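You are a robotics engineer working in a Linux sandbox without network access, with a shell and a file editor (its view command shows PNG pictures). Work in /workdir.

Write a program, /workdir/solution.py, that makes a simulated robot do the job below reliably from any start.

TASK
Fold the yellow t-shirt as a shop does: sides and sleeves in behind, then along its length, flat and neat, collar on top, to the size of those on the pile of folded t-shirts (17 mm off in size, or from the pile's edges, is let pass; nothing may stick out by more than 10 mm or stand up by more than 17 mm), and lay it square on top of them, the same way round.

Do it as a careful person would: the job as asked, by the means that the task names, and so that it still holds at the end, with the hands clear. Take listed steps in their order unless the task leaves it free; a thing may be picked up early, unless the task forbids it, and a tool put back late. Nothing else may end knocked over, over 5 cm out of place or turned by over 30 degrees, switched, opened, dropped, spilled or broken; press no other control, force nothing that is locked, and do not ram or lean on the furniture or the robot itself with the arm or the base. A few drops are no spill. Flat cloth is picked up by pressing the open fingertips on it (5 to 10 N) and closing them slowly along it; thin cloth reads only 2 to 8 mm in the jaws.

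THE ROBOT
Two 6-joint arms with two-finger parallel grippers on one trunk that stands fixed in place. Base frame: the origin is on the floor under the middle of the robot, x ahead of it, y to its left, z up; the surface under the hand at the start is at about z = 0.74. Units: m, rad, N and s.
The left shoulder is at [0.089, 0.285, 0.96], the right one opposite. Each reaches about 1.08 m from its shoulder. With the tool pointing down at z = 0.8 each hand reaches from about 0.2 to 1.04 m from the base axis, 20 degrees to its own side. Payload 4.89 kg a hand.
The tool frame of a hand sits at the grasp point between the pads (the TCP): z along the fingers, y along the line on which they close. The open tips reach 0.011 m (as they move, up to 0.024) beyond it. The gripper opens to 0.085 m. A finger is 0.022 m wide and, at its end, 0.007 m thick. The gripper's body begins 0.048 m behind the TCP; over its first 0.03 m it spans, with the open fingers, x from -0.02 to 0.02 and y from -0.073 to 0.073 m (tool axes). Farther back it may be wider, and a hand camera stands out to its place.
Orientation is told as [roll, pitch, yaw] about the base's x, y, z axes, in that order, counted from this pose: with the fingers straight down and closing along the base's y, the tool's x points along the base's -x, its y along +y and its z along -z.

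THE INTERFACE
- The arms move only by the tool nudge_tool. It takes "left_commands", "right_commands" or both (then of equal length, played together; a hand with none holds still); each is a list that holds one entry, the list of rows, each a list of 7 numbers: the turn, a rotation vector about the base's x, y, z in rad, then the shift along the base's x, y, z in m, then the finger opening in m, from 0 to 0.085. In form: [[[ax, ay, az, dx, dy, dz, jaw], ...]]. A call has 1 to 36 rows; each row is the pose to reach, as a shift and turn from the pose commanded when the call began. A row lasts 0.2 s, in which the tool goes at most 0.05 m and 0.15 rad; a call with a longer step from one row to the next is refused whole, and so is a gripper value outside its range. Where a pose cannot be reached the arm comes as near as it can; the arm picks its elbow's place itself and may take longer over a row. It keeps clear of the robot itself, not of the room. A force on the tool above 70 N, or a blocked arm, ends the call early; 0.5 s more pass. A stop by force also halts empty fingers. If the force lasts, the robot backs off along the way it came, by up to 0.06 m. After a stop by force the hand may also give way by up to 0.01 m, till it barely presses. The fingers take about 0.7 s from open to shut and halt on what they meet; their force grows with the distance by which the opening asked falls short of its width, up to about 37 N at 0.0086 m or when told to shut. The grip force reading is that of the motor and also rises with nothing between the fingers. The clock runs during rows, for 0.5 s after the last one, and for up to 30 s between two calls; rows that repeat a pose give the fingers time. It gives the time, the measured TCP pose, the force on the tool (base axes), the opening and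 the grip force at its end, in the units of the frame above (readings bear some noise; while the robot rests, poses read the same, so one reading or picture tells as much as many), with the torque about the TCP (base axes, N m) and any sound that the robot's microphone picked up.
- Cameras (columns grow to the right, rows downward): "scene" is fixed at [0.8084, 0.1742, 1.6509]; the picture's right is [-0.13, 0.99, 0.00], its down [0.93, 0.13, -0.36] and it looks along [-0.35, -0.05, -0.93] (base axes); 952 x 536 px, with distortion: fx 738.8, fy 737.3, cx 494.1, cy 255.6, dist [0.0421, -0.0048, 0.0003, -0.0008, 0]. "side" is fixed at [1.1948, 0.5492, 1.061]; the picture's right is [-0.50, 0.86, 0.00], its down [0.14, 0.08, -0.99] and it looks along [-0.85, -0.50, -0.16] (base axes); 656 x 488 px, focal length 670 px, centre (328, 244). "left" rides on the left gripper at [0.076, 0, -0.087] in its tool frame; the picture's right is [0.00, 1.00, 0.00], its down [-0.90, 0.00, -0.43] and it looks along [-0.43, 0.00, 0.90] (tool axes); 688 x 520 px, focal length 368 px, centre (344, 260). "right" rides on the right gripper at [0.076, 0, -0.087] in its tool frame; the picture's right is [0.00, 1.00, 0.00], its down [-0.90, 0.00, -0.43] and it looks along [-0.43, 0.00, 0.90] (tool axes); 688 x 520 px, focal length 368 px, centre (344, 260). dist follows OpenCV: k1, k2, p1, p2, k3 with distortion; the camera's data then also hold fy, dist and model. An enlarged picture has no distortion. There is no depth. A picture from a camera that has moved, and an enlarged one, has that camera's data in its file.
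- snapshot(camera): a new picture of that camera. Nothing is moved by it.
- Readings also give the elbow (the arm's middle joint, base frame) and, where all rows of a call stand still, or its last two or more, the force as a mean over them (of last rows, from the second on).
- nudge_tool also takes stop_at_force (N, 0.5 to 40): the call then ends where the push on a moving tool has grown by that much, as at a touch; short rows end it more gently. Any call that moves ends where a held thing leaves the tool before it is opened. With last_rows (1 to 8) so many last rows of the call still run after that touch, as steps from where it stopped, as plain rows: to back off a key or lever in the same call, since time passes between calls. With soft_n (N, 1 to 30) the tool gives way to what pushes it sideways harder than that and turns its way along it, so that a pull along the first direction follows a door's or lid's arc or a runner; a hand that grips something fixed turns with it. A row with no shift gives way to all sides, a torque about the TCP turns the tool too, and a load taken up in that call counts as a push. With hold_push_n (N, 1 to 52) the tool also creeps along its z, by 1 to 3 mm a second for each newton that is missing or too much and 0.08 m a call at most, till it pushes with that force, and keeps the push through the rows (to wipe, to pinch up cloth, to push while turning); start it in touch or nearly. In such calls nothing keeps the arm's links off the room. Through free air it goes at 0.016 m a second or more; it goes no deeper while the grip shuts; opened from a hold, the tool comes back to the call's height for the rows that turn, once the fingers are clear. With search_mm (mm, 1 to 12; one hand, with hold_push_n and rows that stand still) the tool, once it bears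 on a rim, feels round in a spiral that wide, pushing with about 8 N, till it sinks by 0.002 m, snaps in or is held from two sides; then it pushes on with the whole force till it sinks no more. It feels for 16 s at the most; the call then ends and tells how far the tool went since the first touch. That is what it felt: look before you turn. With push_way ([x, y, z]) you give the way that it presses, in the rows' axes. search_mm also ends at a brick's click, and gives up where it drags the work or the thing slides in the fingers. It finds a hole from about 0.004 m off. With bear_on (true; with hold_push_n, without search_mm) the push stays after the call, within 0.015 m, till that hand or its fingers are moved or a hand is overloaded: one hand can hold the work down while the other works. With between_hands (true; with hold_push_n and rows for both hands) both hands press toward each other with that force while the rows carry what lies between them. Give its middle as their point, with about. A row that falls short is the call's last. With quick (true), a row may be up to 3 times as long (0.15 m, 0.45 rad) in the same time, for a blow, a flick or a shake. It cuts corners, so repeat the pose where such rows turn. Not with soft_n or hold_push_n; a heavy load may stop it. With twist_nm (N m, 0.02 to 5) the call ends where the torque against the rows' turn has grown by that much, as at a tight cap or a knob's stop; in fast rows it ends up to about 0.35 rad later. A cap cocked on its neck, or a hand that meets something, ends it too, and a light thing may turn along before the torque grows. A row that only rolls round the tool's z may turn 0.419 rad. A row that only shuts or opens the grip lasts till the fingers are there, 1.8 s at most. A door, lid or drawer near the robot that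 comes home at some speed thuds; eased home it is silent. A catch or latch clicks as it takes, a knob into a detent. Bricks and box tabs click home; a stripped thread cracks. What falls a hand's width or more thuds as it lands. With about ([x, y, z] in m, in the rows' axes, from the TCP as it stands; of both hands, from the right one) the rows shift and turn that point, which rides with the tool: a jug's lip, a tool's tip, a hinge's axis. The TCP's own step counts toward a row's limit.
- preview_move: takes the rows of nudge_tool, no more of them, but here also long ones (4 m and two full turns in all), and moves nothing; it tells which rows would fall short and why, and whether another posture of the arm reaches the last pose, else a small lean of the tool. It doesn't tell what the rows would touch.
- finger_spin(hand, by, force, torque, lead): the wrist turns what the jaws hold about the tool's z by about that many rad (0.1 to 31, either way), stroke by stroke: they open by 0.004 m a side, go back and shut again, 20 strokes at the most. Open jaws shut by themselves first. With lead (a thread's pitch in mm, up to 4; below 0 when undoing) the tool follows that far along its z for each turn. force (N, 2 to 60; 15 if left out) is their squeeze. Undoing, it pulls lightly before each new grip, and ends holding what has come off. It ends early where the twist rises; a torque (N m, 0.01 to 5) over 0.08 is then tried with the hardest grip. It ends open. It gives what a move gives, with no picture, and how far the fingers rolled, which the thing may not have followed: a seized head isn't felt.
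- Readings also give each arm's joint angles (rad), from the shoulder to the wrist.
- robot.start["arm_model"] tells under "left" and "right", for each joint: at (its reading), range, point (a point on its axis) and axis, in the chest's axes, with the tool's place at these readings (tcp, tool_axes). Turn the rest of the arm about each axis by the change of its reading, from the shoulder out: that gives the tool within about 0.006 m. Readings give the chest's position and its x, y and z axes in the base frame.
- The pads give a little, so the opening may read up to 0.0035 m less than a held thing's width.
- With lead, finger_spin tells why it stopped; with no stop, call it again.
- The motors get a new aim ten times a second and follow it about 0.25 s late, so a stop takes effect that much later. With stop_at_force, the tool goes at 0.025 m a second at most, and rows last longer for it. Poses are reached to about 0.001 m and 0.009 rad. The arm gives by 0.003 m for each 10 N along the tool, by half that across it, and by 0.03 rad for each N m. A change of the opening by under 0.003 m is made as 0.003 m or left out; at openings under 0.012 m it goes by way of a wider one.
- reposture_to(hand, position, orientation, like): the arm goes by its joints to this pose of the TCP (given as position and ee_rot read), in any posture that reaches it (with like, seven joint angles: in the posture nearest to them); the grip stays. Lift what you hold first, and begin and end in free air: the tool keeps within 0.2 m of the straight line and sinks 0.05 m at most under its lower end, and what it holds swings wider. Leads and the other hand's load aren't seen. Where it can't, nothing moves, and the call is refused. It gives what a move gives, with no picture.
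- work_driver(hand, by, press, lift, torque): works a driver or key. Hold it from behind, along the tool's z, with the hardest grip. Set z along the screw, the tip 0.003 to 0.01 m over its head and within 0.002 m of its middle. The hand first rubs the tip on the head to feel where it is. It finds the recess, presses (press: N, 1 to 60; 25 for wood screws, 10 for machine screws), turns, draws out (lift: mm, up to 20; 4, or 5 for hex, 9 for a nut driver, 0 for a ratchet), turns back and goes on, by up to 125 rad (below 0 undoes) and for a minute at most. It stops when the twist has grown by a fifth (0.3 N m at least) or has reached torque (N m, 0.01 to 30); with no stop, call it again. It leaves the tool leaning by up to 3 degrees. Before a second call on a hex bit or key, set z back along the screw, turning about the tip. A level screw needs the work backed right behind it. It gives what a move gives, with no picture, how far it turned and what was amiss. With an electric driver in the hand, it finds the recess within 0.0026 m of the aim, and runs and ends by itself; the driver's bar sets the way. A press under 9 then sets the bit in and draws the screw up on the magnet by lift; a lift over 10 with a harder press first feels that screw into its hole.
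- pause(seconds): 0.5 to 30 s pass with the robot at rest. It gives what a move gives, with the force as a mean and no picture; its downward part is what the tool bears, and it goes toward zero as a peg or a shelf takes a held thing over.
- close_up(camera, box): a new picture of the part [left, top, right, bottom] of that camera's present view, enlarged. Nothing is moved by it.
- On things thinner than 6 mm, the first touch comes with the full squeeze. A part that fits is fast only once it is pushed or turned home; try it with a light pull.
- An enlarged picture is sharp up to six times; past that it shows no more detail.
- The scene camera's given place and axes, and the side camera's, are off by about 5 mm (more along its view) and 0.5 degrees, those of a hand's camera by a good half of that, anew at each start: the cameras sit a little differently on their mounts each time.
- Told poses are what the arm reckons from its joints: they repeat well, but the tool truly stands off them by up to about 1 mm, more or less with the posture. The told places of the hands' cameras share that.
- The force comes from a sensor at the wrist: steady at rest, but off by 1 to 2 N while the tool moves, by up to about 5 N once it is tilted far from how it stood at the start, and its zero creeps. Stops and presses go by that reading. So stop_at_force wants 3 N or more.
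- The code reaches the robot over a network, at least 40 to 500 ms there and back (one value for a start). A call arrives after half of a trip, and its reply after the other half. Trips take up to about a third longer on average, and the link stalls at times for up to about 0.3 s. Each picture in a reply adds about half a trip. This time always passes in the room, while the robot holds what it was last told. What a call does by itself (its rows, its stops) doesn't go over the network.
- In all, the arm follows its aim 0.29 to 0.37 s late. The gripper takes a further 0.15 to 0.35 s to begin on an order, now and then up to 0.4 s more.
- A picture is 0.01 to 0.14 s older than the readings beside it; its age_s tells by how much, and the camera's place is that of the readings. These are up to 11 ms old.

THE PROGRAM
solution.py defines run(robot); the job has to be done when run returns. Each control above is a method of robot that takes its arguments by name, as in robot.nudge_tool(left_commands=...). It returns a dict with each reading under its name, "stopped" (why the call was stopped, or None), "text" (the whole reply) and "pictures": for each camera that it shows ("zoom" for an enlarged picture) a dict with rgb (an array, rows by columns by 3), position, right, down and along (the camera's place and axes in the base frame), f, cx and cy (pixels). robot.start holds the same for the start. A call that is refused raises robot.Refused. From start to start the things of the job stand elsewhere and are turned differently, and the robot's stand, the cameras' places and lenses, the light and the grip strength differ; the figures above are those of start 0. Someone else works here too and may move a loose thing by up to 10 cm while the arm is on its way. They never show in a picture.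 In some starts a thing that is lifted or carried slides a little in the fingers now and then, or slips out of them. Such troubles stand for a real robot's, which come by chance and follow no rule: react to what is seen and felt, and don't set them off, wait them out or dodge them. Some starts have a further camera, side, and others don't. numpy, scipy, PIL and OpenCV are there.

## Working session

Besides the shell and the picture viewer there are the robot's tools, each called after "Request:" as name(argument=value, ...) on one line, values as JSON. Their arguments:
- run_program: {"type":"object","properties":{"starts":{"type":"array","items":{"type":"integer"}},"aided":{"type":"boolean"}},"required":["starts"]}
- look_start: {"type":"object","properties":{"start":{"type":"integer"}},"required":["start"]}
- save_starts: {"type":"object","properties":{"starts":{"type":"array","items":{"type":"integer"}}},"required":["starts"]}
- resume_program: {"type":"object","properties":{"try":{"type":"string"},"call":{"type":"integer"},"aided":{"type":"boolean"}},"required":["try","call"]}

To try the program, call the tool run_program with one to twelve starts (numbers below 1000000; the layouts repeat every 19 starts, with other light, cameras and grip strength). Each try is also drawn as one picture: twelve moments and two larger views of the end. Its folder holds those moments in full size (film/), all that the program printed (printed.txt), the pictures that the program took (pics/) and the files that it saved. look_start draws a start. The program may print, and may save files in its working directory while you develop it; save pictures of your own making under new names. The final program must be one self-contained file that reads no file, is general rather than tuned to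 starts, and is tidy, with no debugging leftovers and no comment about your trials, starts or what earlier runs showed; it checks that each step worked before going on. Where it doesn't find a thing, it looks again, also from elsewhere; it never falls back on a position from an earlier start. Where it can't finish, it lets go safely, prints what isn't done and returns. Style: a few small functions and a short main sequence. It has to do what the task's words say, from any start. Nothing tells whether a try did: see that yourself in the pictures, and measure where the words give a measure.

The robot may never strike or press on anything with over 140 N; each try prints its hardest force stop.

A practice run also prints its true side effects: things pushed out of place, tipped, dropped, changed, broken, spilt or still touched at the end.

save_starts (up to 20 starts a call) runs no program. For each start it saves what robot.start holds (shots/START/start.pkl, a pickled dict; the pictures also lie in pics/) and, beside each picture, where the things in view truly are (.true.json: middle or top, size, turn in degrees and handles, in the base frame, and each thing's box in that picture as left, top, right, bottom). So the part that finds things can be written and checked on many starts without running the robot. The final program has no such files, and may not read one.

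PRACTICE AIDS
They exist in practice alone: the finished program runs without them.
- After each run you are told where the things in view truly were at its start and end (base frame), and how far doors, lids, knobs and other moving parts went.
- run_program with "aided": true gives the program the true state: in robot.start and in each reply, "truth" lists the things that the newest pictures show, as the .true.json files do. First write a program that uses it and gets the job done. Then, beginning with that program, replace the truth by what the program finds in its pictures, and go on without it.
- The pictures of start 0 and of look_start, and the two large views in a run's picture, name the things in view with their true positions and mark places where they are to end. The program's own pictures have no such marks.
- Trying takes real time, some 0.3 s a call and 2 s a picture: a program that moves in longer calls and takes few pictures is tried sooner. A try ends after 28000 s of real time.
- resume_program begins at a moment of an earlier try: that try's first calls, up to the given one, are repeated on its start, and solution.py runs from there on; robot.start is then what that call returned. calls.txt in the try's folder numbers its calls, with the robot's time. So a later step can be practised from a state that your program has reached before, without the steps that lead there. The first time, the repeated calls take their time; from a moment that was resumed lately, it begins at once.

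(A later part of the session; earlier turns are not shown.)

```bash
cd /workdir && sed -n 400,760p main.py
```

```text
    return max(fits, key=lambda fit: fit[2] @ PATTERN.weight)


def stitching(view, grid, patch):
    """How clearly a line of stitches runs beside each point of the outline."""
    light = np.log(1 + view[..., :2].sum(2).astype(np.float32))
    places = patch.points[:, None] - np.arange(0.001, 0.024, 0.001) * patch.normals[:, None]
    rows, columns = (((places - grid[0, 0]) / (end - grid[0, 0])).real.astype(np.float32) for end in (grid[1, 0], grid[0, 1]))
    band = cv2.remap(light, columns, rows, cv2.INTER_LINEAR)
    valley = np.minimum(np.minimum(band[:, :-6], band[:, 6:]) - band[:, 3:-3], 0.12)
    return gaussian_filter1d(maximum_filter1d(valley, 3, axis=1), 8, axis=0, mode="wrap").max(1)


class Shirt:
    """The yellow shirt in a view from above; one that was seen before is followed from where it lay."""

    def __init__(self, view, grid, patch, before=None):
        self.points, self.normals, self.centre, self.area = patch.points, patch.normals, patch.centre, patch.area
        self.neck, self.up, self.met = (settle_pattern(patch, cKDTree(space(patch.points)), before.neck, before.up)
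                                        if before else fit_pattern(patch))
        self.match, self.stitched = self.met @ PATTERN.weight, stitching(view, grid, patch)
        self.hem_corners = {side: self.points[dot(self.points, self.up * (-1 + 0.8j * side)).argmax()] for side in (1, -1)}
        hue, saturation, value = hsv(view)
        printed = patch.filled & (saturation > 70) & (value > 40) & ((hue < 7) | (hue > 85))
        self.face_up = printed.mean() / patch.filled.mean() * self.area > 2e-4

    def shows(self, part, side=0):
        """How much of a part of the pattern the outline follows, from 0 to 1."""
        return self.met[(PATTERN.part == part) & (PATTERN.side != -side)].mean()

    def lies_flat(self):
        collar = min(self.shows(part, side) for part in ("neck", "shoulder") for side in (1, -1))
        return collar > 0.6 and self.match > 220 and self.area > 0.127 and abs(self.hem_corners[1] - self.hem_corners[-1]) > 0.24

    def place(self, local, side=1):
        return self.neck + self.up * mirrored(local, side)

    def edge_near(self, place):
        return self.points[np.abs(self.points - place).argmin()]

    def corners(self):
        """The outline's corners as (place, outward normal, merit); sharp and hemmed ones count most."""
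        bulge = dot(2 * self.points - np.roll(self.points, 25) - np.roll(self.points, -25), self.normals)
        merit = bulge + np.minimum(0.13, 1.6 * maximum_filter1d(self.stitched, 41, mode="wrap"))
        found = (bulge > 0.008) & (bulge == maximum_filter1d(bulge, 41, mode="wrap"))
        return list(zip(self.points[found], self.normals[found], merit[found]))


class Box:
    """The box round something folded; its own places count up (real) and sideways (imaginary) from its centre."""

    def __init__(self, patch, up):
        for slack in (0.6, 0.4, 0.3):
            slants = [np.angle(patch.normals / (up * edge)) for edge in (1j, -1j, -1)]
            facing = [np.abs(slant) < max(slack, np.sort(np.abs(slant))[20]) for slant in slants]
            up = up * np.exp(1j * np.dot([0.4, 0.4, 0.2], [slant[chosen].mean() for slant, chosen in zip(slants, facing)]))
        points = patch.points / up
        left, right, bottom = np.median(points.imag[facing[0]]), np.median(points.imag[facing[1]]), np.median(points.real[facing[2]])
        self.up, top = up, points.real.max()
        self.centre = self.up * complex(top + bottom, left + right) / 2
        self.length, self.width, self.points = top - bottom, left - right, patch.points
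        self.outline = (patch.points - self.centre) / self.up

    def place(self, local):
        return self.centre + self.up * local

    def edge_toward(self, direction, start=0j):
        """Where a ray from one of its own places leaves the outline."""
        seen = (self.outline - start) / direction
        return self.points[np.where(np.abs(seen.imag) < 0.004, seen.real, -1).argmax()]

    def sticks_out(self):
        return max(np.abs(self.outline.imag).max() - self.width / 2, -self.outline.real.min() - self.length / 2)


# ---------------------------------------------------------------- looking about

def rest_pose(arms, hand):
    """A pose beside the table from which the hand is out of the way."""
    table = arms.table
    choices = [pose(BASE[hand] + 0.42 * np.exp(1j * a), 0.32, a, jaw=OPEN) for a in SIDE[hand] * np.arange(-0.6, 0.7, 0.1)]
    wall = [TABLE_DEPTH - (table.local(plane(posture(hand, q)[2])).imag + RADII).max() for q in choices]
    return choices[max(k for k, room in enumerate(wall) if room >= min(0.06, max(wall)))]


def detours(start, goals, rest):
    """Ways for both hands from start to goals, from plain ones to ever more devious ones."""
    yield {h: [start[h], goals[h]] for h in HANDS}
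    for h in HANDS:
        yield {h: [start[h], goals[h]], OTHER[h]: [start[OTHER[h]], start[OTHER[h]], goals[OTHER[h]]]}
    yield {h: [start[h], rest[h], goals[h]] for h in HANDS}
    chance = np.random.default_rng(0)
    for _ in range(150):
        way = {}
        for h in HANDS:
            aside = [moved(q, 0.08 * (unit(plane(q) - plane(ends[OTHER[h]])) + complex(*chance.normal(size=2))), chance.uniform(0, 0.12))
                     for q, ends in ((start[h], start), (goals[h], goals))]
            way[h] = [aside[0], (*aside, rest[h])[chance.integers(3)], aside[1], goals[h]]
        yield way


def free_way(arms, goals, height=0.2):
    """The room on a good way of empty hands to poses, and that way; a hand that has no goal goes to rest."""
    rest = {h: rest_pose(arms, h) for h in HANDS}
    goals = {**rest, **goals}
    raised = {h: moved(arms.aim[h], rise=max(0.0, min(height, goals[h][2]) - arms.aim[h][2])) for h in HANDS}
    enough = min(0.035, clearance(arms.pose, arms.table), arms.room({h: [goals[h]] for h in HANDS}, goals)) - 0.005
    tried = []
    for way in detours(raised, goals, rest):
        tried.append((arms.room(way), way))
        if tried[-1][0] > enough:
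            break
    return max(tried, key=lambda t: t[0])


def travel(arms, goals, height=0.2):
    arms.move(free_way(arms, goals, height)[1])


def nearest_hand(place):
    return min(HANDS, key=lambda h: abs(place - BASE[h]))


def survey(arms, leans):
    """Pictures from above the free end of the table, looking along it."""
    table, pictures = arms.table, []
    for lean in leans:
        travel(arms, {"right": pose(table.place(0.22 + 0.28j), 0.40, np.angle(table.along), lean * table.along, OPEN)})
        pictures.append(arms.picture("right"))
    return pictures


def look_down_on(arms, place, aside=0.0):
    """A picture of a place, from as nearly above it as the nearer hand can get."""
    hand = nearest_hand(place)
    way, leans = unit(place - BASE[hand]), np.arange(-0.19, 0.9, 0.02)
    tips = (0.076 - 0.1115j + 0.46j * np.exp(0.19j)) * np.exp(1j * leans)
    poses = [pose(place + (tip.real + 1j * aside) * way, tip.imag, np.angle(way), lean * way, OPEN) for lean, tip in zip(leans, tips)]
    travel(arms, {hand: poses[np.maximum(posture(hand, poses)[0], ARM_SPAN - 0.02).argmin()]})
    return arms.picture(hand)


def see_yellow(arms, height):
    """The view, its grid and the yellow patch in it; a small patch is looked at from above it."""
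    grid = arms.table.place(np.add.outer(np.arange(1.0, -0.1, -0.001), 1j * np.arange(-0.08, 0.72, 0.001)))
    for leans in ((-0.35, 0.2), (-0.6, 0.0, 0.55)):
        pictures = survey(arms, leans)
        patch = largest_patch(is_yellow(top_view(pictures, grid, height)), grid)
        if patch and patch.area > 0.01:
            if patch.area < 0.06:
                pictures.append(look_down_on(arms, patch.centre))
            view = top_view(pictures, grid, height)
            return view, grid, largest_patch(is_yellow(view), grid)
    raise Unable("the yellow t-shirt is not to be seen")


def see_shirt(arms, before=None):
    return Shirt(*see_yellow(arms, 0.003), before)


def find_pile(arms):
    """Roughly where the pile is, with the tints of its top and of the bare table."""
    grid = arms.table.place(np.add.outer(np.arange(0.1, 1.2, 0.004), 1j * np.arange(0.02, 0.68, 0.004)))
    in_reach = np.minimum(*(np.abs(grid - BASE[h]) for h in HANDS)) < 1.08
    for lean in (0.55, 0.3, 0.75, 0.0):
        view = top_view(survey(arms, [lean]), grid, 0.03)
        tint, seen = tints(view), view.any(2) & in_reach
        bare = median(tint[seen])
        coloured = seen & (np.abs(tint - bare) > 0.25) & ~is_yellow(view)
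        patch = largest_patch(cv2.morphologyEx(coloured.astype(np.uint8), cv2.MORPH_OPEN, np.ones((7, 7))), grid)
        if patch and patch.area > 0.02:
            return patch.centre, median(tint[patch.filled]), bare
    raise Unable("the pile is not to be seen")


def see_pile(arms):
    """The box round the pile's top shirt, its collar up, and the height at which two views of its top agree."""
    centre, colour, bare = find_pile(arms)
    pictures = [look_down_on(arms, centre, aside) for aside in (-0.05, 0.05)]
    grid = centre + np.add.outer(np.arange(-0.22, 0.22, 0.001), 1j * np.arange(-0.22, 0.22, 0.001))
    middle = grid[150:-150, 150:-150]
    height = min(np.arange(0.01, 0.13, 0.002),
                 key=lambda h: np.abs(np.subtract(*(tints(top_view([p], middle, h)) for p in pictures))).mean())
    view = top_view(pictures, grid, height - 0.002)
    alike, light = np.abs(tints(view) - colour) < 0.5 * abs(bare - colour), view.sum(2)
    patch = alike.any() and largest_patch(alike & (light > 0.55 * np.median(light[alike])), grid)
    if not patch or patch.area < 0.02:
        raise Setback("the pile is not where it was")
    (x, y), sides, angle = cv2.minAreaRect(space(patch.points)[:, :2].astype(np.float32))
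    axis = np.exp(1j * np.radians(angle)) * (1 if sides[0] > sides[1] else 1j)
    notch = {up: np.abs(patch.points - complex(x, y) - up * max(sides) / 2).min() for up in (axis, -axis)}
    pile = Box(patch, max(notch, key=notch.get))
    pile.height = height
    return pile


# ---------------------------------------------------------------- gripping

def fingertip_shortfall(opening):
    return FINGERTIP - np.interp(opening, [0, 0.02, 0.04, 0.06, 0.085], [0.0245, 0.0247, 0.023, 0.0193, 0.011])


def strain(hand, places, easy):
    """A cost that grows as places get hard to reach."""
    distance = np.abs(places - BASE[hand])
    return (np.maximum(0, distance - easy) / 0.12) ** 2 + 400 * np.maximum(0, distance - 1.01) + 30 * np.maximum(0, 0.27 - distance)


def easiest(arms, options):
    """Of options (cost, paths, ...), the easiest that has room, if any; a hand without a path rests."""
    def effort(option):
        return option[0] + sum(strain(h, plane(np.array(p)), 0.7).max() + 0.05 * abs(posture(h, p)[1]).max() for h, p in option[1].items())

    rest = {h: rest_pose(arms, h) for h in HANDS}
    for option in sorted(options, key=effort):
        above = {h: moved(p[0], rise=0.11) for h, p in option[1].items()}
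        if arms.room({h: p + [moved(p[-1], rise=0.09)] for h, p in option[1].items()}, {**rest, **above}) > 0.02:
            if all(free_way(arms, {h: moved(p[k], rise=0.11) for h, p in option[1].items()})[0] > 0.017 for k in (0, -1)):
                return option
    return None


def edge_grips(hand, edge, outward, bite, tilt=0j, gap=0.009, slant=0.05):
    """Poses with one open finger just outside an edge of the cloth and one, a little higher, pressing on it.

    Far out the hand leans along its pads, for which it may have to turn a little against the edge.
    """
    opening = bite + gap
    for twist in (0, 0.25, -0.25, 0.5, -0.5):
        closing = outward * np.exp(1j * twist)
        place = edge - (bite - opening / 2) * closing
        pads = 1j * closing * np.sign(dot(1j * closing, place - BASE[hand]))
        q = within_reach(hand, pose(place, 0.0, np.angle(pads), pads * dot(tilt, pads) - slant * closing, opening), pads)[0]
        if length(q[4:6]) < 0.7 and posture(hand, q)[0] <= ARM_SPAN:
            q[2] = 0.009 * abs(tool_frames(q)[1][0, 2, 0]) + (slant - 0.05) * opening / 2 - fingertip_shortfall(opening) - 0.0005
            grips = [np.r_[q[:3], yaw_of(hand, place, ahead), q[4:]] for ahead in (pads, -pads)]
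            return sorted(grips, key=lambda grip: abs(posture(hand, grip)[1][0]))
    return []


def closing_rows(grip, outward):
    """Poses that shut the fingers along the cloth, the inner finger staying where it is."""
    closing = 1j * np.exp(1j * grip[3])
    inward = -closing * np.sign(dot(closing, outward))
    return [moved(grip, inward * (grip[6] - w) / 2, fingertip_shortfall(grip[6]) - fingertip_shortfall(w), w)
            for w in np.r_[np.linspace(grip[6], 0.013, 5)[1:], 0, 0]]


def scooping_rows(hand, edge, outward, ahead, bite):
    """Poses that shut the fingers on a thick edge, the outer one scraping the table, the inner one standing on the cloth."""
    rows = []
    for opening in (bite + 0.014, bite + 0.004, bite - 0.006, 0.026, 0.02, 0.016, 0.0125, 0.0105, 0.009):
        jaw = opening * (opening > 0.012)
        tilt = np.arcsin(SCOOP / (opening + 0.007)) if SCOOP < 0.1 else SCOOP
        closing, fingers = space(-outward * np.cos(tilt), np.sin(tilt)), space(-outward * np.sin(tilt), -np.cos(tilt))
        if SCOOP < 0.1:
            tip = space(edge - bite * outward, SCOOP - 0.002) + fingertip_shortfall(opening) * fingers - opening / 2 * closing
        else:
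            tip = space(edge + 0.012 * outward, -0.0015) + fingertip_shortfall(opening) * fingers + (opening / 2 + 0.007) * closing
        rows.append(pose(plane(tip), tip[2], yaw_of(hand, edge, ahead), -tilt * outward, jaw))
    return rows


def pinch(arms, grips, closing):
    """Presses the open fingertips on the cloth, shuts them and makes sure that they hold it."""
    travel(arms, {h: moved(q, rise=0.11) for h, q in grips.items()})
    arms.move({h: [moved(q, rise=0.008), q] for h, q in grips.items()}, speed=[0.035, 0.005])
    arms.play(closing)
    if not all(arms.holds(h) for h in grips):
        raise Setback("a pinch came up empty")


def let_go(arms, away):
    """Opens the hands and draws them off the cloth."""
    arms.play({h: [moved(arms.pose[h], rise=0.01 * abs(tool_frames(arms.pose[h])[1][0, 2, 1]), jaw=0.02)] for h in away})
    ways = [{h: [moved(arms.aim[h], part * shift, 0.008), moved(arms.aim[h], 1.2 * part * shift, 0.09)] for h, shift in away.items()}
            for part in (1, 0.5, 0, -0.5)]
    arms.move(next((way for way in ways if arms.room(way) > 0.015), ways[-1]), speed=[0.02, 0.04])


def put_down(arms):
    """Lowers whatever the hands may hold over the table and lets it go."""
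    shut = [h for h in HANDS if arms.pose[h][6] < 0.01]
    high = [h for h in shut if arms.pose[h][2] > 0.1 and arms.holds(h)]
    if high:
        middle = np.mean([arms.table.local(plane(arms.pose[h])) for h in high])
        shift = arms.table.place(complex(*np.clip([middle.real, middle.imag], 0.15, 0.35))) - arms.table.place(middle)
        with suppress(Setback):
            arms.move({h: [moved(arms.aim[h], shift), moved(arms.aim[h], shift, 0.06 - arms.aim[h][2])] for h in high})
    if shut:
        with suppress(Setback):
            let_go(arms, {h: 0j for h in shut})


@contextmanager
def recovering(arms):
    """Ends a step that meets a setback with the cloth put down."""
    try:
        yield
    except Setback as setback:
        print("Setback:", setback)
        put_down(arms)


def resting(hand, place, pads, level, opening):
    """The pose in which both open fingertips rest on a level, leaning along their pads as far as it takes."""
    q = within_reach(hand, pose(place, level + 0.02, yaw_of(hand, place, pads), jaw=opening), pads * np.sign(dot(pads, place - BASE[hand])))[0]
    q[2] = level + np.abs(tool_frames(q)[1][0, 2]) @ [0.011, 0.007 + opening / 2, -fingertip_shortfall(opening)]
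    return q


def press(arms, hand, q, force=5):
    """Lowers the open fingertips on cloth, down to a pose or till they bear on it."""
    travel(arms, {hand: moved(q, rise=0.06)}, q[2] + 0.06)
    arms.move({hand: [moved(q, rise=0.025), q]}, [0.02, 0.005], stop_at_force=force)


def pat(arms, place, along, level, opening):
    """Presses cloth flat with the open fingertips in a row along a direction."""
    hand = nearest_hand(place)
    press(arms, hand, resting(hand, place, 1j * along * np.sign(dot(1j * along, place - BASE[hand])), level, opening))
    arms.move({hand: [moved(arms.aim[hand], rise=0.07)]}, 0.02)


def slide(arms, place, along, goal, turn, level):
    """Slides flat cloth under the open fingertips, in a row about along a direction, to a goal and turns it."""
    options = []
    for hand, twist in product(HANDS, np.arange(8) * np.pi / 4):
        steps = np.linspace(0, 1, 3 + int(abs(turn) / 0.3))
        path = [resting(hand, place + t * (goal - place), 1j * along * np.exp(1j * (twist + t * turn)), level, 0.08) for t in steps]
        if np.abs(np.diff(np.array(path)[:, 3])).max() < 1:
            options.append((abs(np.sin(twist)) + 3 * length(np.array(path)[:, 4:6]).max(), {hand: path}))
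    best = easiest(arms, options)
    if not best:
        raise Setback("the t-shirt is out of reach")
    (hand, path), = best[1].items()
    press(arms, hand, moved(path[0], rise=-0.004), 3)
    arms.move({hand: [moved(q, rise=arms.aim[hand][2] - path[0][2]) for q in path[1:]]}, SLIDE_SPEED, hold_push_n=SLIDE_PUSH)
    arms.move({hand: [moved(arms.aim[hand], rise=0.08)]}, 0.02)


# ---------------------------------------------------------------- spreading the shirt out

def lay_choices(table, pile, hold):
    """Ends and directions for dragging a hanging shirt out flat, the best first."""
    ends = table.place(np.add.outer(np.arange(0.0, 0.6, 0.015), 1j * np.arange(0.05, 0.6, 0.015))).reshape(-1, 1)
    across = np.exp(1j * np.radians(np.arange(15, 166, 5)))
    if hold.body is None:
        across, forward = np.r_[across, across], np.r_[1j * across, -1j * across]
    else:
        forward = 1j * across * np.sign(dot(1j * hold.across, hold.body))
    cost = (np.angle(across / hold.across) / 1.5) ** 2 + (np.angle(across / 1j) / 1.2) ** 4 + 0 * ends.real
    for h in HANDS:
        end = ends + SIDE[h] * hold.half * across
        begin = end - (hold.drop + 0.05) * forward
        cost += strain(h, end, 0.88) + 0.5 * strain(h, begin, 0.8) + 2 * strain(h, end - hold.drop * forward, 0.82)
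        cost += (np.maximum(0, np.maximum(table.local(begin).imag, table.local(end).imag) - 0.54 + 0.15 * hold.splay) / 0.03) ** 2
        for spot in hold.next_grips:
            cost += strain(h, ends + spot.real * forward + SIDE[h] * spot.imag * across, 0.86)
    free = table.local(pile.points).real.min()
    for corner, side in product(hold.footprint, (1, -1)):
```

```bash
cd /workdir && sed -n 760,1120p main.py
```

```text
    for corner, side in product(hold.footprint, (1, -1)):
        spot = table.local(ends + forward * mirrored(corner, side))
        for margin in (spot.real, spot.imag, TABLE_DEPTH - 0.1 - spot.imag, free - spot.real):
            cost += (np.maximum(0, 0.04 - margin) / 0.025) ** 2
    order = np.argsort(cost, axis=None)[np.arange(25) ** 2]
    return [(cost[i, j], ends[i, 0], forward[j], across[j]) for i, j in zip(*np.unravel_index(order, cost.shape))]


def lay_paths(plan, grips, half):
    """Paths that lift the gripped cloth, and that drag it out along the table."""
    lift, drag, forward, across = {}, {}, plan.forward, plan.turned
    middle, begin = np.mean([plane(q) for q in grips.values()]), plan.end - (plan.drop + 0.05) * forward
    for h, q in grips.items():
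        yaw = q[3] + np.angle(across / plan.across)
        if plan.splay:
            yaw += np.angle((np.exp(1j * yaw) / forward) ** 2) / 2
        finish, tilt = plan.end + SIDE[h] * half * across, -SIDE[h] * plan.tilt * across
        top = pose(begin + SIDE[h] * half * across, plan.drop + 0.04, yaw, -SIDE[h] * max(plan.tilt, 0.7 * plan.splay) * across)
        lift[h] = [moved(q, rise=0.05, jaw=0)]
        for t in (0.25, 0.5, 0.75):
            place = middle + t * (begin - middle) + SIDE[h] * half * plan.across * (across / plan.across) ** t
            lift[h].append(np.r_[space(place, 0.05 + (plan.drop - 0.01) * t ** 0.6), (lift[h][0] + t * (top - lift[h][0]))[3:]])
        lift[h].append(top)
        splay = plan.splay * SIDE[h] * np.sign(dot(across, 1j * forward))
        trailing = -forward * np.exp(1j * splay)
        drag[h] = [moved(top, 0.02 * forward, -0.04), pose(finish - 0.09 * forward, 0.08, yaw + 0.7 * splay, tilt + 0.3 * trailing),
                   pose(finish, 0.012, yaw + splay, tilt + 0.55 * trailing)]
    return lift, drag


def plan_lay(arms, pile, edges, hold):
    """The cheapest safe way to take two edges (place, outward normal) and lay the shirt out by them."""
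    plans, body = [], -(edges[0][1] + edges[1][1]) if hold["splay"] else None
    for pair in (edges, edges[::-1]):
        edge = dict(zip(HANDS, pair))
        line = edge["left"][0] - edge["right"][0]
        plan = SimpleNamespace(across=unit(line), body=body, outwards={h: edge[h][1] for h in HANDS}, **hold)
        plan.tilt = float(np.clip(3 * (0.15 - abs(line) / 2), 0, 0.25))
        options = [edge_grips(h, *edge[h], plan.bite, -SIDE[h] * plan.tilt * plan.across) for h in HANDS]
        options = [dict(zip(HANDS, grips)) for grips in product(*options)]
        options = [grips for grips in options if clearance(grips, arms.table) > 0.02]
        choices = lay_choices(arms.table, pile, plan) if options else []
        for (cost, plan.end, plan.forward, plan.turned), plan.grips in product(choices, options):
            lift, drag = lay_paths(plan, plan.grips, min(plan.half, abs(line) / 2))
            wide = lay_paths(plan, plan.grips, plan.half)[1]
            if all(arms.room({h: lift[h] + path[h] for h in HANDS}, plan.grips) > 0.02 for path in (drag, wide)):
                plan.cost = cost + sum(strain(h, edge[h][0], 0.88) for h in HANDS)
                plans.append(plan)
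                break
    return min(plans, key=lambda p: p.cost, default=None)


def lay_out(arms, plan):
    """Takes the shirt in both hands, pulls it taut and drags it out flat."""
    def half_apart():
        return abs(plane(arms.pose["left"]) - plane(arms.pose["right"])) / 2

    pinch(arms, plan.grips, {h: closing_rows(plan.grips[h], plan.outwards[h]) for h in HANDS})
    held = dict(arms.pose)
    arms.move(lay_paths(plan, held, min(plan.half, half_apart()))[0])
    half = half_apart()
    if plan.half > half + 0.003:
        taut = arms.move({h: path[-1:] for h, path in lay_paths(plan, held, plan.half)[0].items()}, stop_at_force=3)
        half = half_apart() - 0.008 * taut
    arms.move(lay_paths(plan, held, half)[1])
    let_go(arms, {h: -0.035 * unit(plane(arms.pose[h][4:6])) for h in HANDS})


def by_shoulders(shirt):
    """A hold on the shoulders, as far out as they lie flat, for a lay that turns the shirt over."""
    line, out, edges = np.array([z for _, z in HALF_OUTLINE[3:8]]), np.arange(SHOULDER_GRIP, 0.135, -0.005), []
    for side in (1, -1):
        spots = shirt.place(np.interp(out, line.imag, line.real) + 1j * out, side)
        misses = [max(0.006, abs(shirt.edge_near(spot) - spot)) for spot in spots]
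        edges.append((shirt.edge_near(spots[np.argmin(misses)]), shirt.up * np.exp(0.53j * side)))
    return edges, dict(half=SHOULDER_GRIP + 0.005, drop=0.35, bite=0.028, splay=0.53,
                       footprint=[z + 0.085 for z in (0.05j, CUFF_TOP, HEM_CORNER)],
                       next_grips=[0.05 + 0.07j, -0.33 + 0.07j] if shirt.face_up else [])


def by_corners(shirt, skip):
    """A hold on two good corners that lie far apart."""
    pairs = sorted(combinations(shirt.corners(), 2), key=lambda ab: -abs(ab[0][0] - ab[1][0]) - ab[0][2] - ab[1][2])
    edges = [corner[:2] for corner in pairs[skip % len(pairs)]]
    return edges, dict(half=0.24, drop=0.34, bite=FIRST_BITE, splay=0.0, footprint=[0.24j, -0.33 + 0.12j], next_grips=[])


def better_place(arms, pile, shirt, edges, hold):
    """The cost, place and turn that would make the shirt easiest to take by a hold."""
    options = []
    for goal, turn in product(arms.table.place(np.array([0.22 + 0.22j, 0.26 + 0.28j])), np.radians(np.arange(-150, 181, 30))):
        spin = np.exp(1j * turn)
        outline = arms.table.local(goal + (shirt.points - shirt.centre) * spin)
        plan = plan_lay(arms, pile, [(goal + (edge - shirt.centre) * spin, outward * spin) for edge, outward in edges], hold)
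        if plan and min(outline.real.min(), outline.imag.min()) > -0.03:
            options.append((plan.cost + 3 + abs(turn), goal, turn))
    return min(options, key=lambda option: option[0], default=(np.inf, None, None))


def spread(arms, pile):
    """Lays the shirt out again and again till it lies flat on its face."""
    stuck = 0
    for _ in range(14):
        with recovering(arms):
            shirt = see_shirt(arms)
            if shirt.lies_flat() and not shirt.face_up:
                return shirt
            edges, hold = by_shoulders(shirt) if shirt.match > 145 and stuck < 2 else by_corners(shirt, stuck // 2)
            plan = plan_lay(arms, pile, edges, hold)
            cost, stuck = plan.cost if plan else np.inf, stuck + 1
            other, goal, turn = better_place(arms, pile, shirt, edges, hold) if cost > 8 else (cost, None, None)
            if other < cost:
                slide(arms, shirt.centre, shirt.up, goal, turn, 0.004)
            elif plan:
                lay_out(arms, plan)
                stuck = 0
    raise Unable("the t-shirt does not come to lie flat")


# ---------------------------------------------------------------- folding

def fold_path(held, outward, crease, square, landing, arch):
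    """The arc on which a held edge is carried over a crease; the fingers end pointing back at it."""
    radius = dot(plane(held) - crease, square)
    path = []
    for t in np.linspace(0, 1, 9)[1:]:
        step = moved(held, -radius * (1 - np.cos(np.pi * t)) * square, arch * radius * np.sin(np.pi * t) + landing * t ** 0.5, 0.0)
        turn = 2 * t * np.angle(square / outward)
        step[3] += turn
        step[4:6] += space(0.65 * t * outward * np.exp(1j * turn))[:2]
        path.append(step)
    return path


def plan_fold(arms, edges, crease, square, landing, arch, bite):
    """The easiest way, if any, to fold one or two edges (place, outward normal) over a crease square to a direction."""
    options = []
    for hands in permutations(HANDS, len(edges)):
        outwards = {h: edge[1] for h, edge in zip(hands, edges)}
        across = unit(sum(SIDE[h] * edge[0] for h, edge in zip(hands, edges))) if len(edges) == 2 else 0j
        ways = [[(3 * tilt ** 2, [q] + fold_path(closing_rows(q, edge[1])[-1], edge[1], crease, square, landing, arch))
                 for tilt in ((0, 0.25, 0.45, 0.65) if across else (0,))
                 for q in edge_grips(h, *edge, bite, -SIDE[h] * tilt * across)] for h, edge in zip(hands, edges)]
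        for way in product(*ways):
            costs, paths = zip(*way)
            options.append((sum(costs) + (np.angle((across or 1j) / 1j) / 1.3) ** 4, dict(zip(hands, paths)), outwards, square))
    return easiest(arms, options)


def fold(arms, plan):
    if not plan:
        raise Setback("a fold is out of reach")
    _, paths, outwards, square = plan
    pinch(arms, {h: path[0] for h, path in paths.items()}, {h: closing_rows(path[0], outwards[h]) for h, path in paths.items()})
    arms.move({h: path[1:] for h, path in paths.items()}, speed=0.04)
    let_go(arms, {h: -0.035 * square ** 2 / outwards[h] for h in paths})


def loose_edges(shirt, side, crease, square):
    """The cuff and the hem's corner of one side, as far as they still lie beyond the crease."""
    beyond, down = dot(shirt.points - crease, square), dot(shirt.neck - shirt.points, shirt.up)
    edges = []
    if beyond[down < 0.25].max() > 0.065:
        k = np.abs(shirt.points - shirt.place(0.45 * CUFF_TOP + 0.55 * CUFF_BOTTOM, side)).argmin()
        facing = shirt.normals[np.arange(k - 12, k + 13) % len(shirt.points)].mean()
        edges.append((shirt.points[k], square * np.exp(1j * np.clip(np.angle(facing / square), -0.7, 0.7))))
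    if dot(shirt.hem_corners[side] - crease, square) > 0.03:
        edges.append((shirt.edge_near(shirt.hem_corners[side] + 0.02 * shirt.up + 0.004 * square), square))
    return edges


def fold_sides(arms, shirt, pile):
    """Folds both sides with their sleeves onto the back, to the pile's width; gives the strip that is left."""
    hem = sum(shirt.hem_corners.values()) / 2
    for side in (1, -1):
        for _ in range(4):
            up = unit(shirt.neck - hem)
            crease = shirt.neck + up * (-0.026 + 1j * side * (pile.width / 2 + SHOULDER_EXTRA))
            square = 1j * side * unit(crease - hem - 1j * side * up * (pile.width / 2 - HEM_TAPER))
            edges = loose_edges(shirt, side, crease, square)
            if not edges:
                break
            with recovering(arms):
                plans = (plan_fold(arms, some, crease + 0.004 * square, square, 0.016, 0.8, SIDE_BITE) for some in (edges, edges[:1]))
                fold(arms, next(filter(None, plans), None))
            shirt = see_shirt(arms, shirt)
            if shirt.shows("neck") < 0.3:
                raise Setback("the t-shirt has shifted")
    strip = Box(shirt, unit(shirt.neck - hem))
    if abs(strip.width - pile.width) > 0.025 or strip.sticks_out() > 0.03:
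        raise Setback("the sides do not lie folded in")
    return strip


def plan_length_fold(arms, centre, up, shoulders, crease):
    """A two-handed fold of a strip that lies, or were to lie, at a centre and with its collar a given way."""
    return plan_fold(arms, [(centre + up * z, up) for z in shoulders], centre + up * crease, up, 0.025, ARCH, 0.036)


def fold_length(arms, strip, pile):
    """Folds the strip's collar end over its hem, to the pile's length; gives the bundle, which lies face up."""
    table = arms.table
    for _ in range(4):
        shoulders = [(strip.edge_toward(1, 0.074j * side) - strip.centre) / strip.up for side in (1, -1)]
        crease = strip.length / 2 - pile.length - LENGTH_EXTRA
        with recovering(arms):
            plan = plan_length_fold(arms, strip.centre, strip.up, shoulders, crease)
            if plan and not FORCE_SLIDE:
                fold(arms, plan)
            else:
                FORCE_SLIDE.clear()
                spots = [(table.place(0.25 + 1j * v), table.along * np.exp(1j * a) * np.sign(dot(strip.up, table.along)))
                         for v in (0.14, 0.19, 0.24) for a in np.radians([-20, -10, 0, 10, 20])]
                spots.sort(key=lambda spot: abs(spot[0] - strip.centre) + 0.2 * abs(spot[1] - strip.up))
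                for centre, up in spots:
                    if all(plan_length_fold(arms, centre + 0.015 * off * up, up, shoulders, crease) for off in (1j, -1j)):
                        slide(arms, strip.place(-0.02), strip.up, centre - 0.02 * up, np.angle(up / strip.up), 0.004)
                        strip.up = up
                        break
        patch = see_yellow(arms, 0.018)[2]
        strip, bundle = Box(patch, strip.up), Box(patch, -strip.up)
        if bundle.length < 0.37:
            return bundle
    raise Setback("the collar end does not fold over")


# ---------------------------------------------------------------- onto the pile

# The held edge's way up onto the pile: how far it has still to go, and its height over the pile.
CLIMB = [(0.22, 0.026), (0.18, 0.061), (0.12, 0.091), (0.08, 0.101), (0.045, 0.091), (0.018, 0.056), (0.0, 0.024)]


def watch(arms, place, name):
    pass


def line_up(arms, bundle, pile):
    """Slides the bundle beside the pile, the same way round."""
    side = 1j * np.sign(dot(1j * pile.up, arms.table.along))
    spot = arms.table.local(pile.place(-0.3 * side))
    goal = arms.table.place(complex(spot.real, max(spot.imag, 0.085)))
    for _ in range(3):
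        turn = np.angle(pile.up / bundle.up)
        if abs(goal - bundle.centre) + 0.15 * abs(turn) < 0.025:
            break
        slide(arms, bundle.place(BALANCE), bundle.up, goal + BALANCE * pile.up, turn, 0.01)
        bundle = Box(see_yellow(arms, 0.018)[2], pile.up)
    return bundle


def stack(arms, bundle, pile, bite=0.04):
    """Tows the bundle by one side onto the pile and pats that side flat."""
    hand = nearest_hand(pile.centre)
    side = 1j * np.sign(dot(1j * pile.up, arms.table.along))
    heading, way = bundle.up * side, pile.up * side
    end, options = pile.place(BALANCE + (bundle.width / 2 - EDGE_AHEAD) * side), []
    for ahead in (1j * heading, -1j * heading):
        closing = scooping_rows(hand, bundle.edge_toward(side, BALANCE), heading, ahead, bite)
        climb = [pose(end - short * way, pile.height + height, closing[0][3] + np.angle(way / heading), -(0.1 + short) * way) for short, height in CLIMB]
        options.append((0, {hand: closing + [moved(closing[-1], 0.02 * heading, 0.015)] + climb}))
    best = easiest(arms, options)
    if not best:
        raise Setback("the pile is out of reach from where the t-shirt lies")
    path = best[1][hand]
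    pinch(arms, {hand: path[0]}, {hand: path[1:len(closing)]})
    watch(arms, plane(arms.aim[hand]), "pinched")
    arms.move({hand: path[len(closing):-5]}, 0.03)
    watch(arms, plane(arms.aim[hand]), "rising")
    arms.move({hand: path[-5:-3]}, 0.03)
    watch(arms, plane(arms.aim[hand]), "high")
    arms.move({hand: path[-3:]}, 0.03)
    let_go(arms, {hand: 0.02 * way})
    watch(arms, pile.centre, "landed")
    pat(arms, end + 0.005 * way, pile.up, pile.height + 0.006, 0.05)


def misfit(bundle, pile):
    """How far the bundle's corners are from the pile's, along or across it."""
    corners = np.array([1 + 1j, 1 - 1j, -1 + 1j, -1 - 1j]) / 2
    off = np.subtract(*(box.place(corners.real * box.length + 1j * corners.imag * box.width) for box in (bundle, pile))) / pile.up
    return max(np.abs(off.real).max(), np.abs(off.imag).max())


def run(robot):
    arms = Arms(robot, Table([robot.start["pictures"][camera] for camera in ("scene", *HANDS)]))
    try:
        for _ in range(3):
            with recovering(arms):
                pile = see_pile(arms)
                shirt = spread(arms, pile)
                strip = fold_sides(arms, shirt, pile)
                bundle = fold_length(arms, strip, pile)
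                pile = see_pile(arms)
                stack(arms, line_up(arms, bundle, pile), pile)
                print("misfit", misfit(Box(see_yellow(arms, pile.height + 0.018)[2], pile.up), pile))
                break
    except Unable as reason:
        print("Not done:", reason)
    with recovering(arms):
        travel(arms, {})
```

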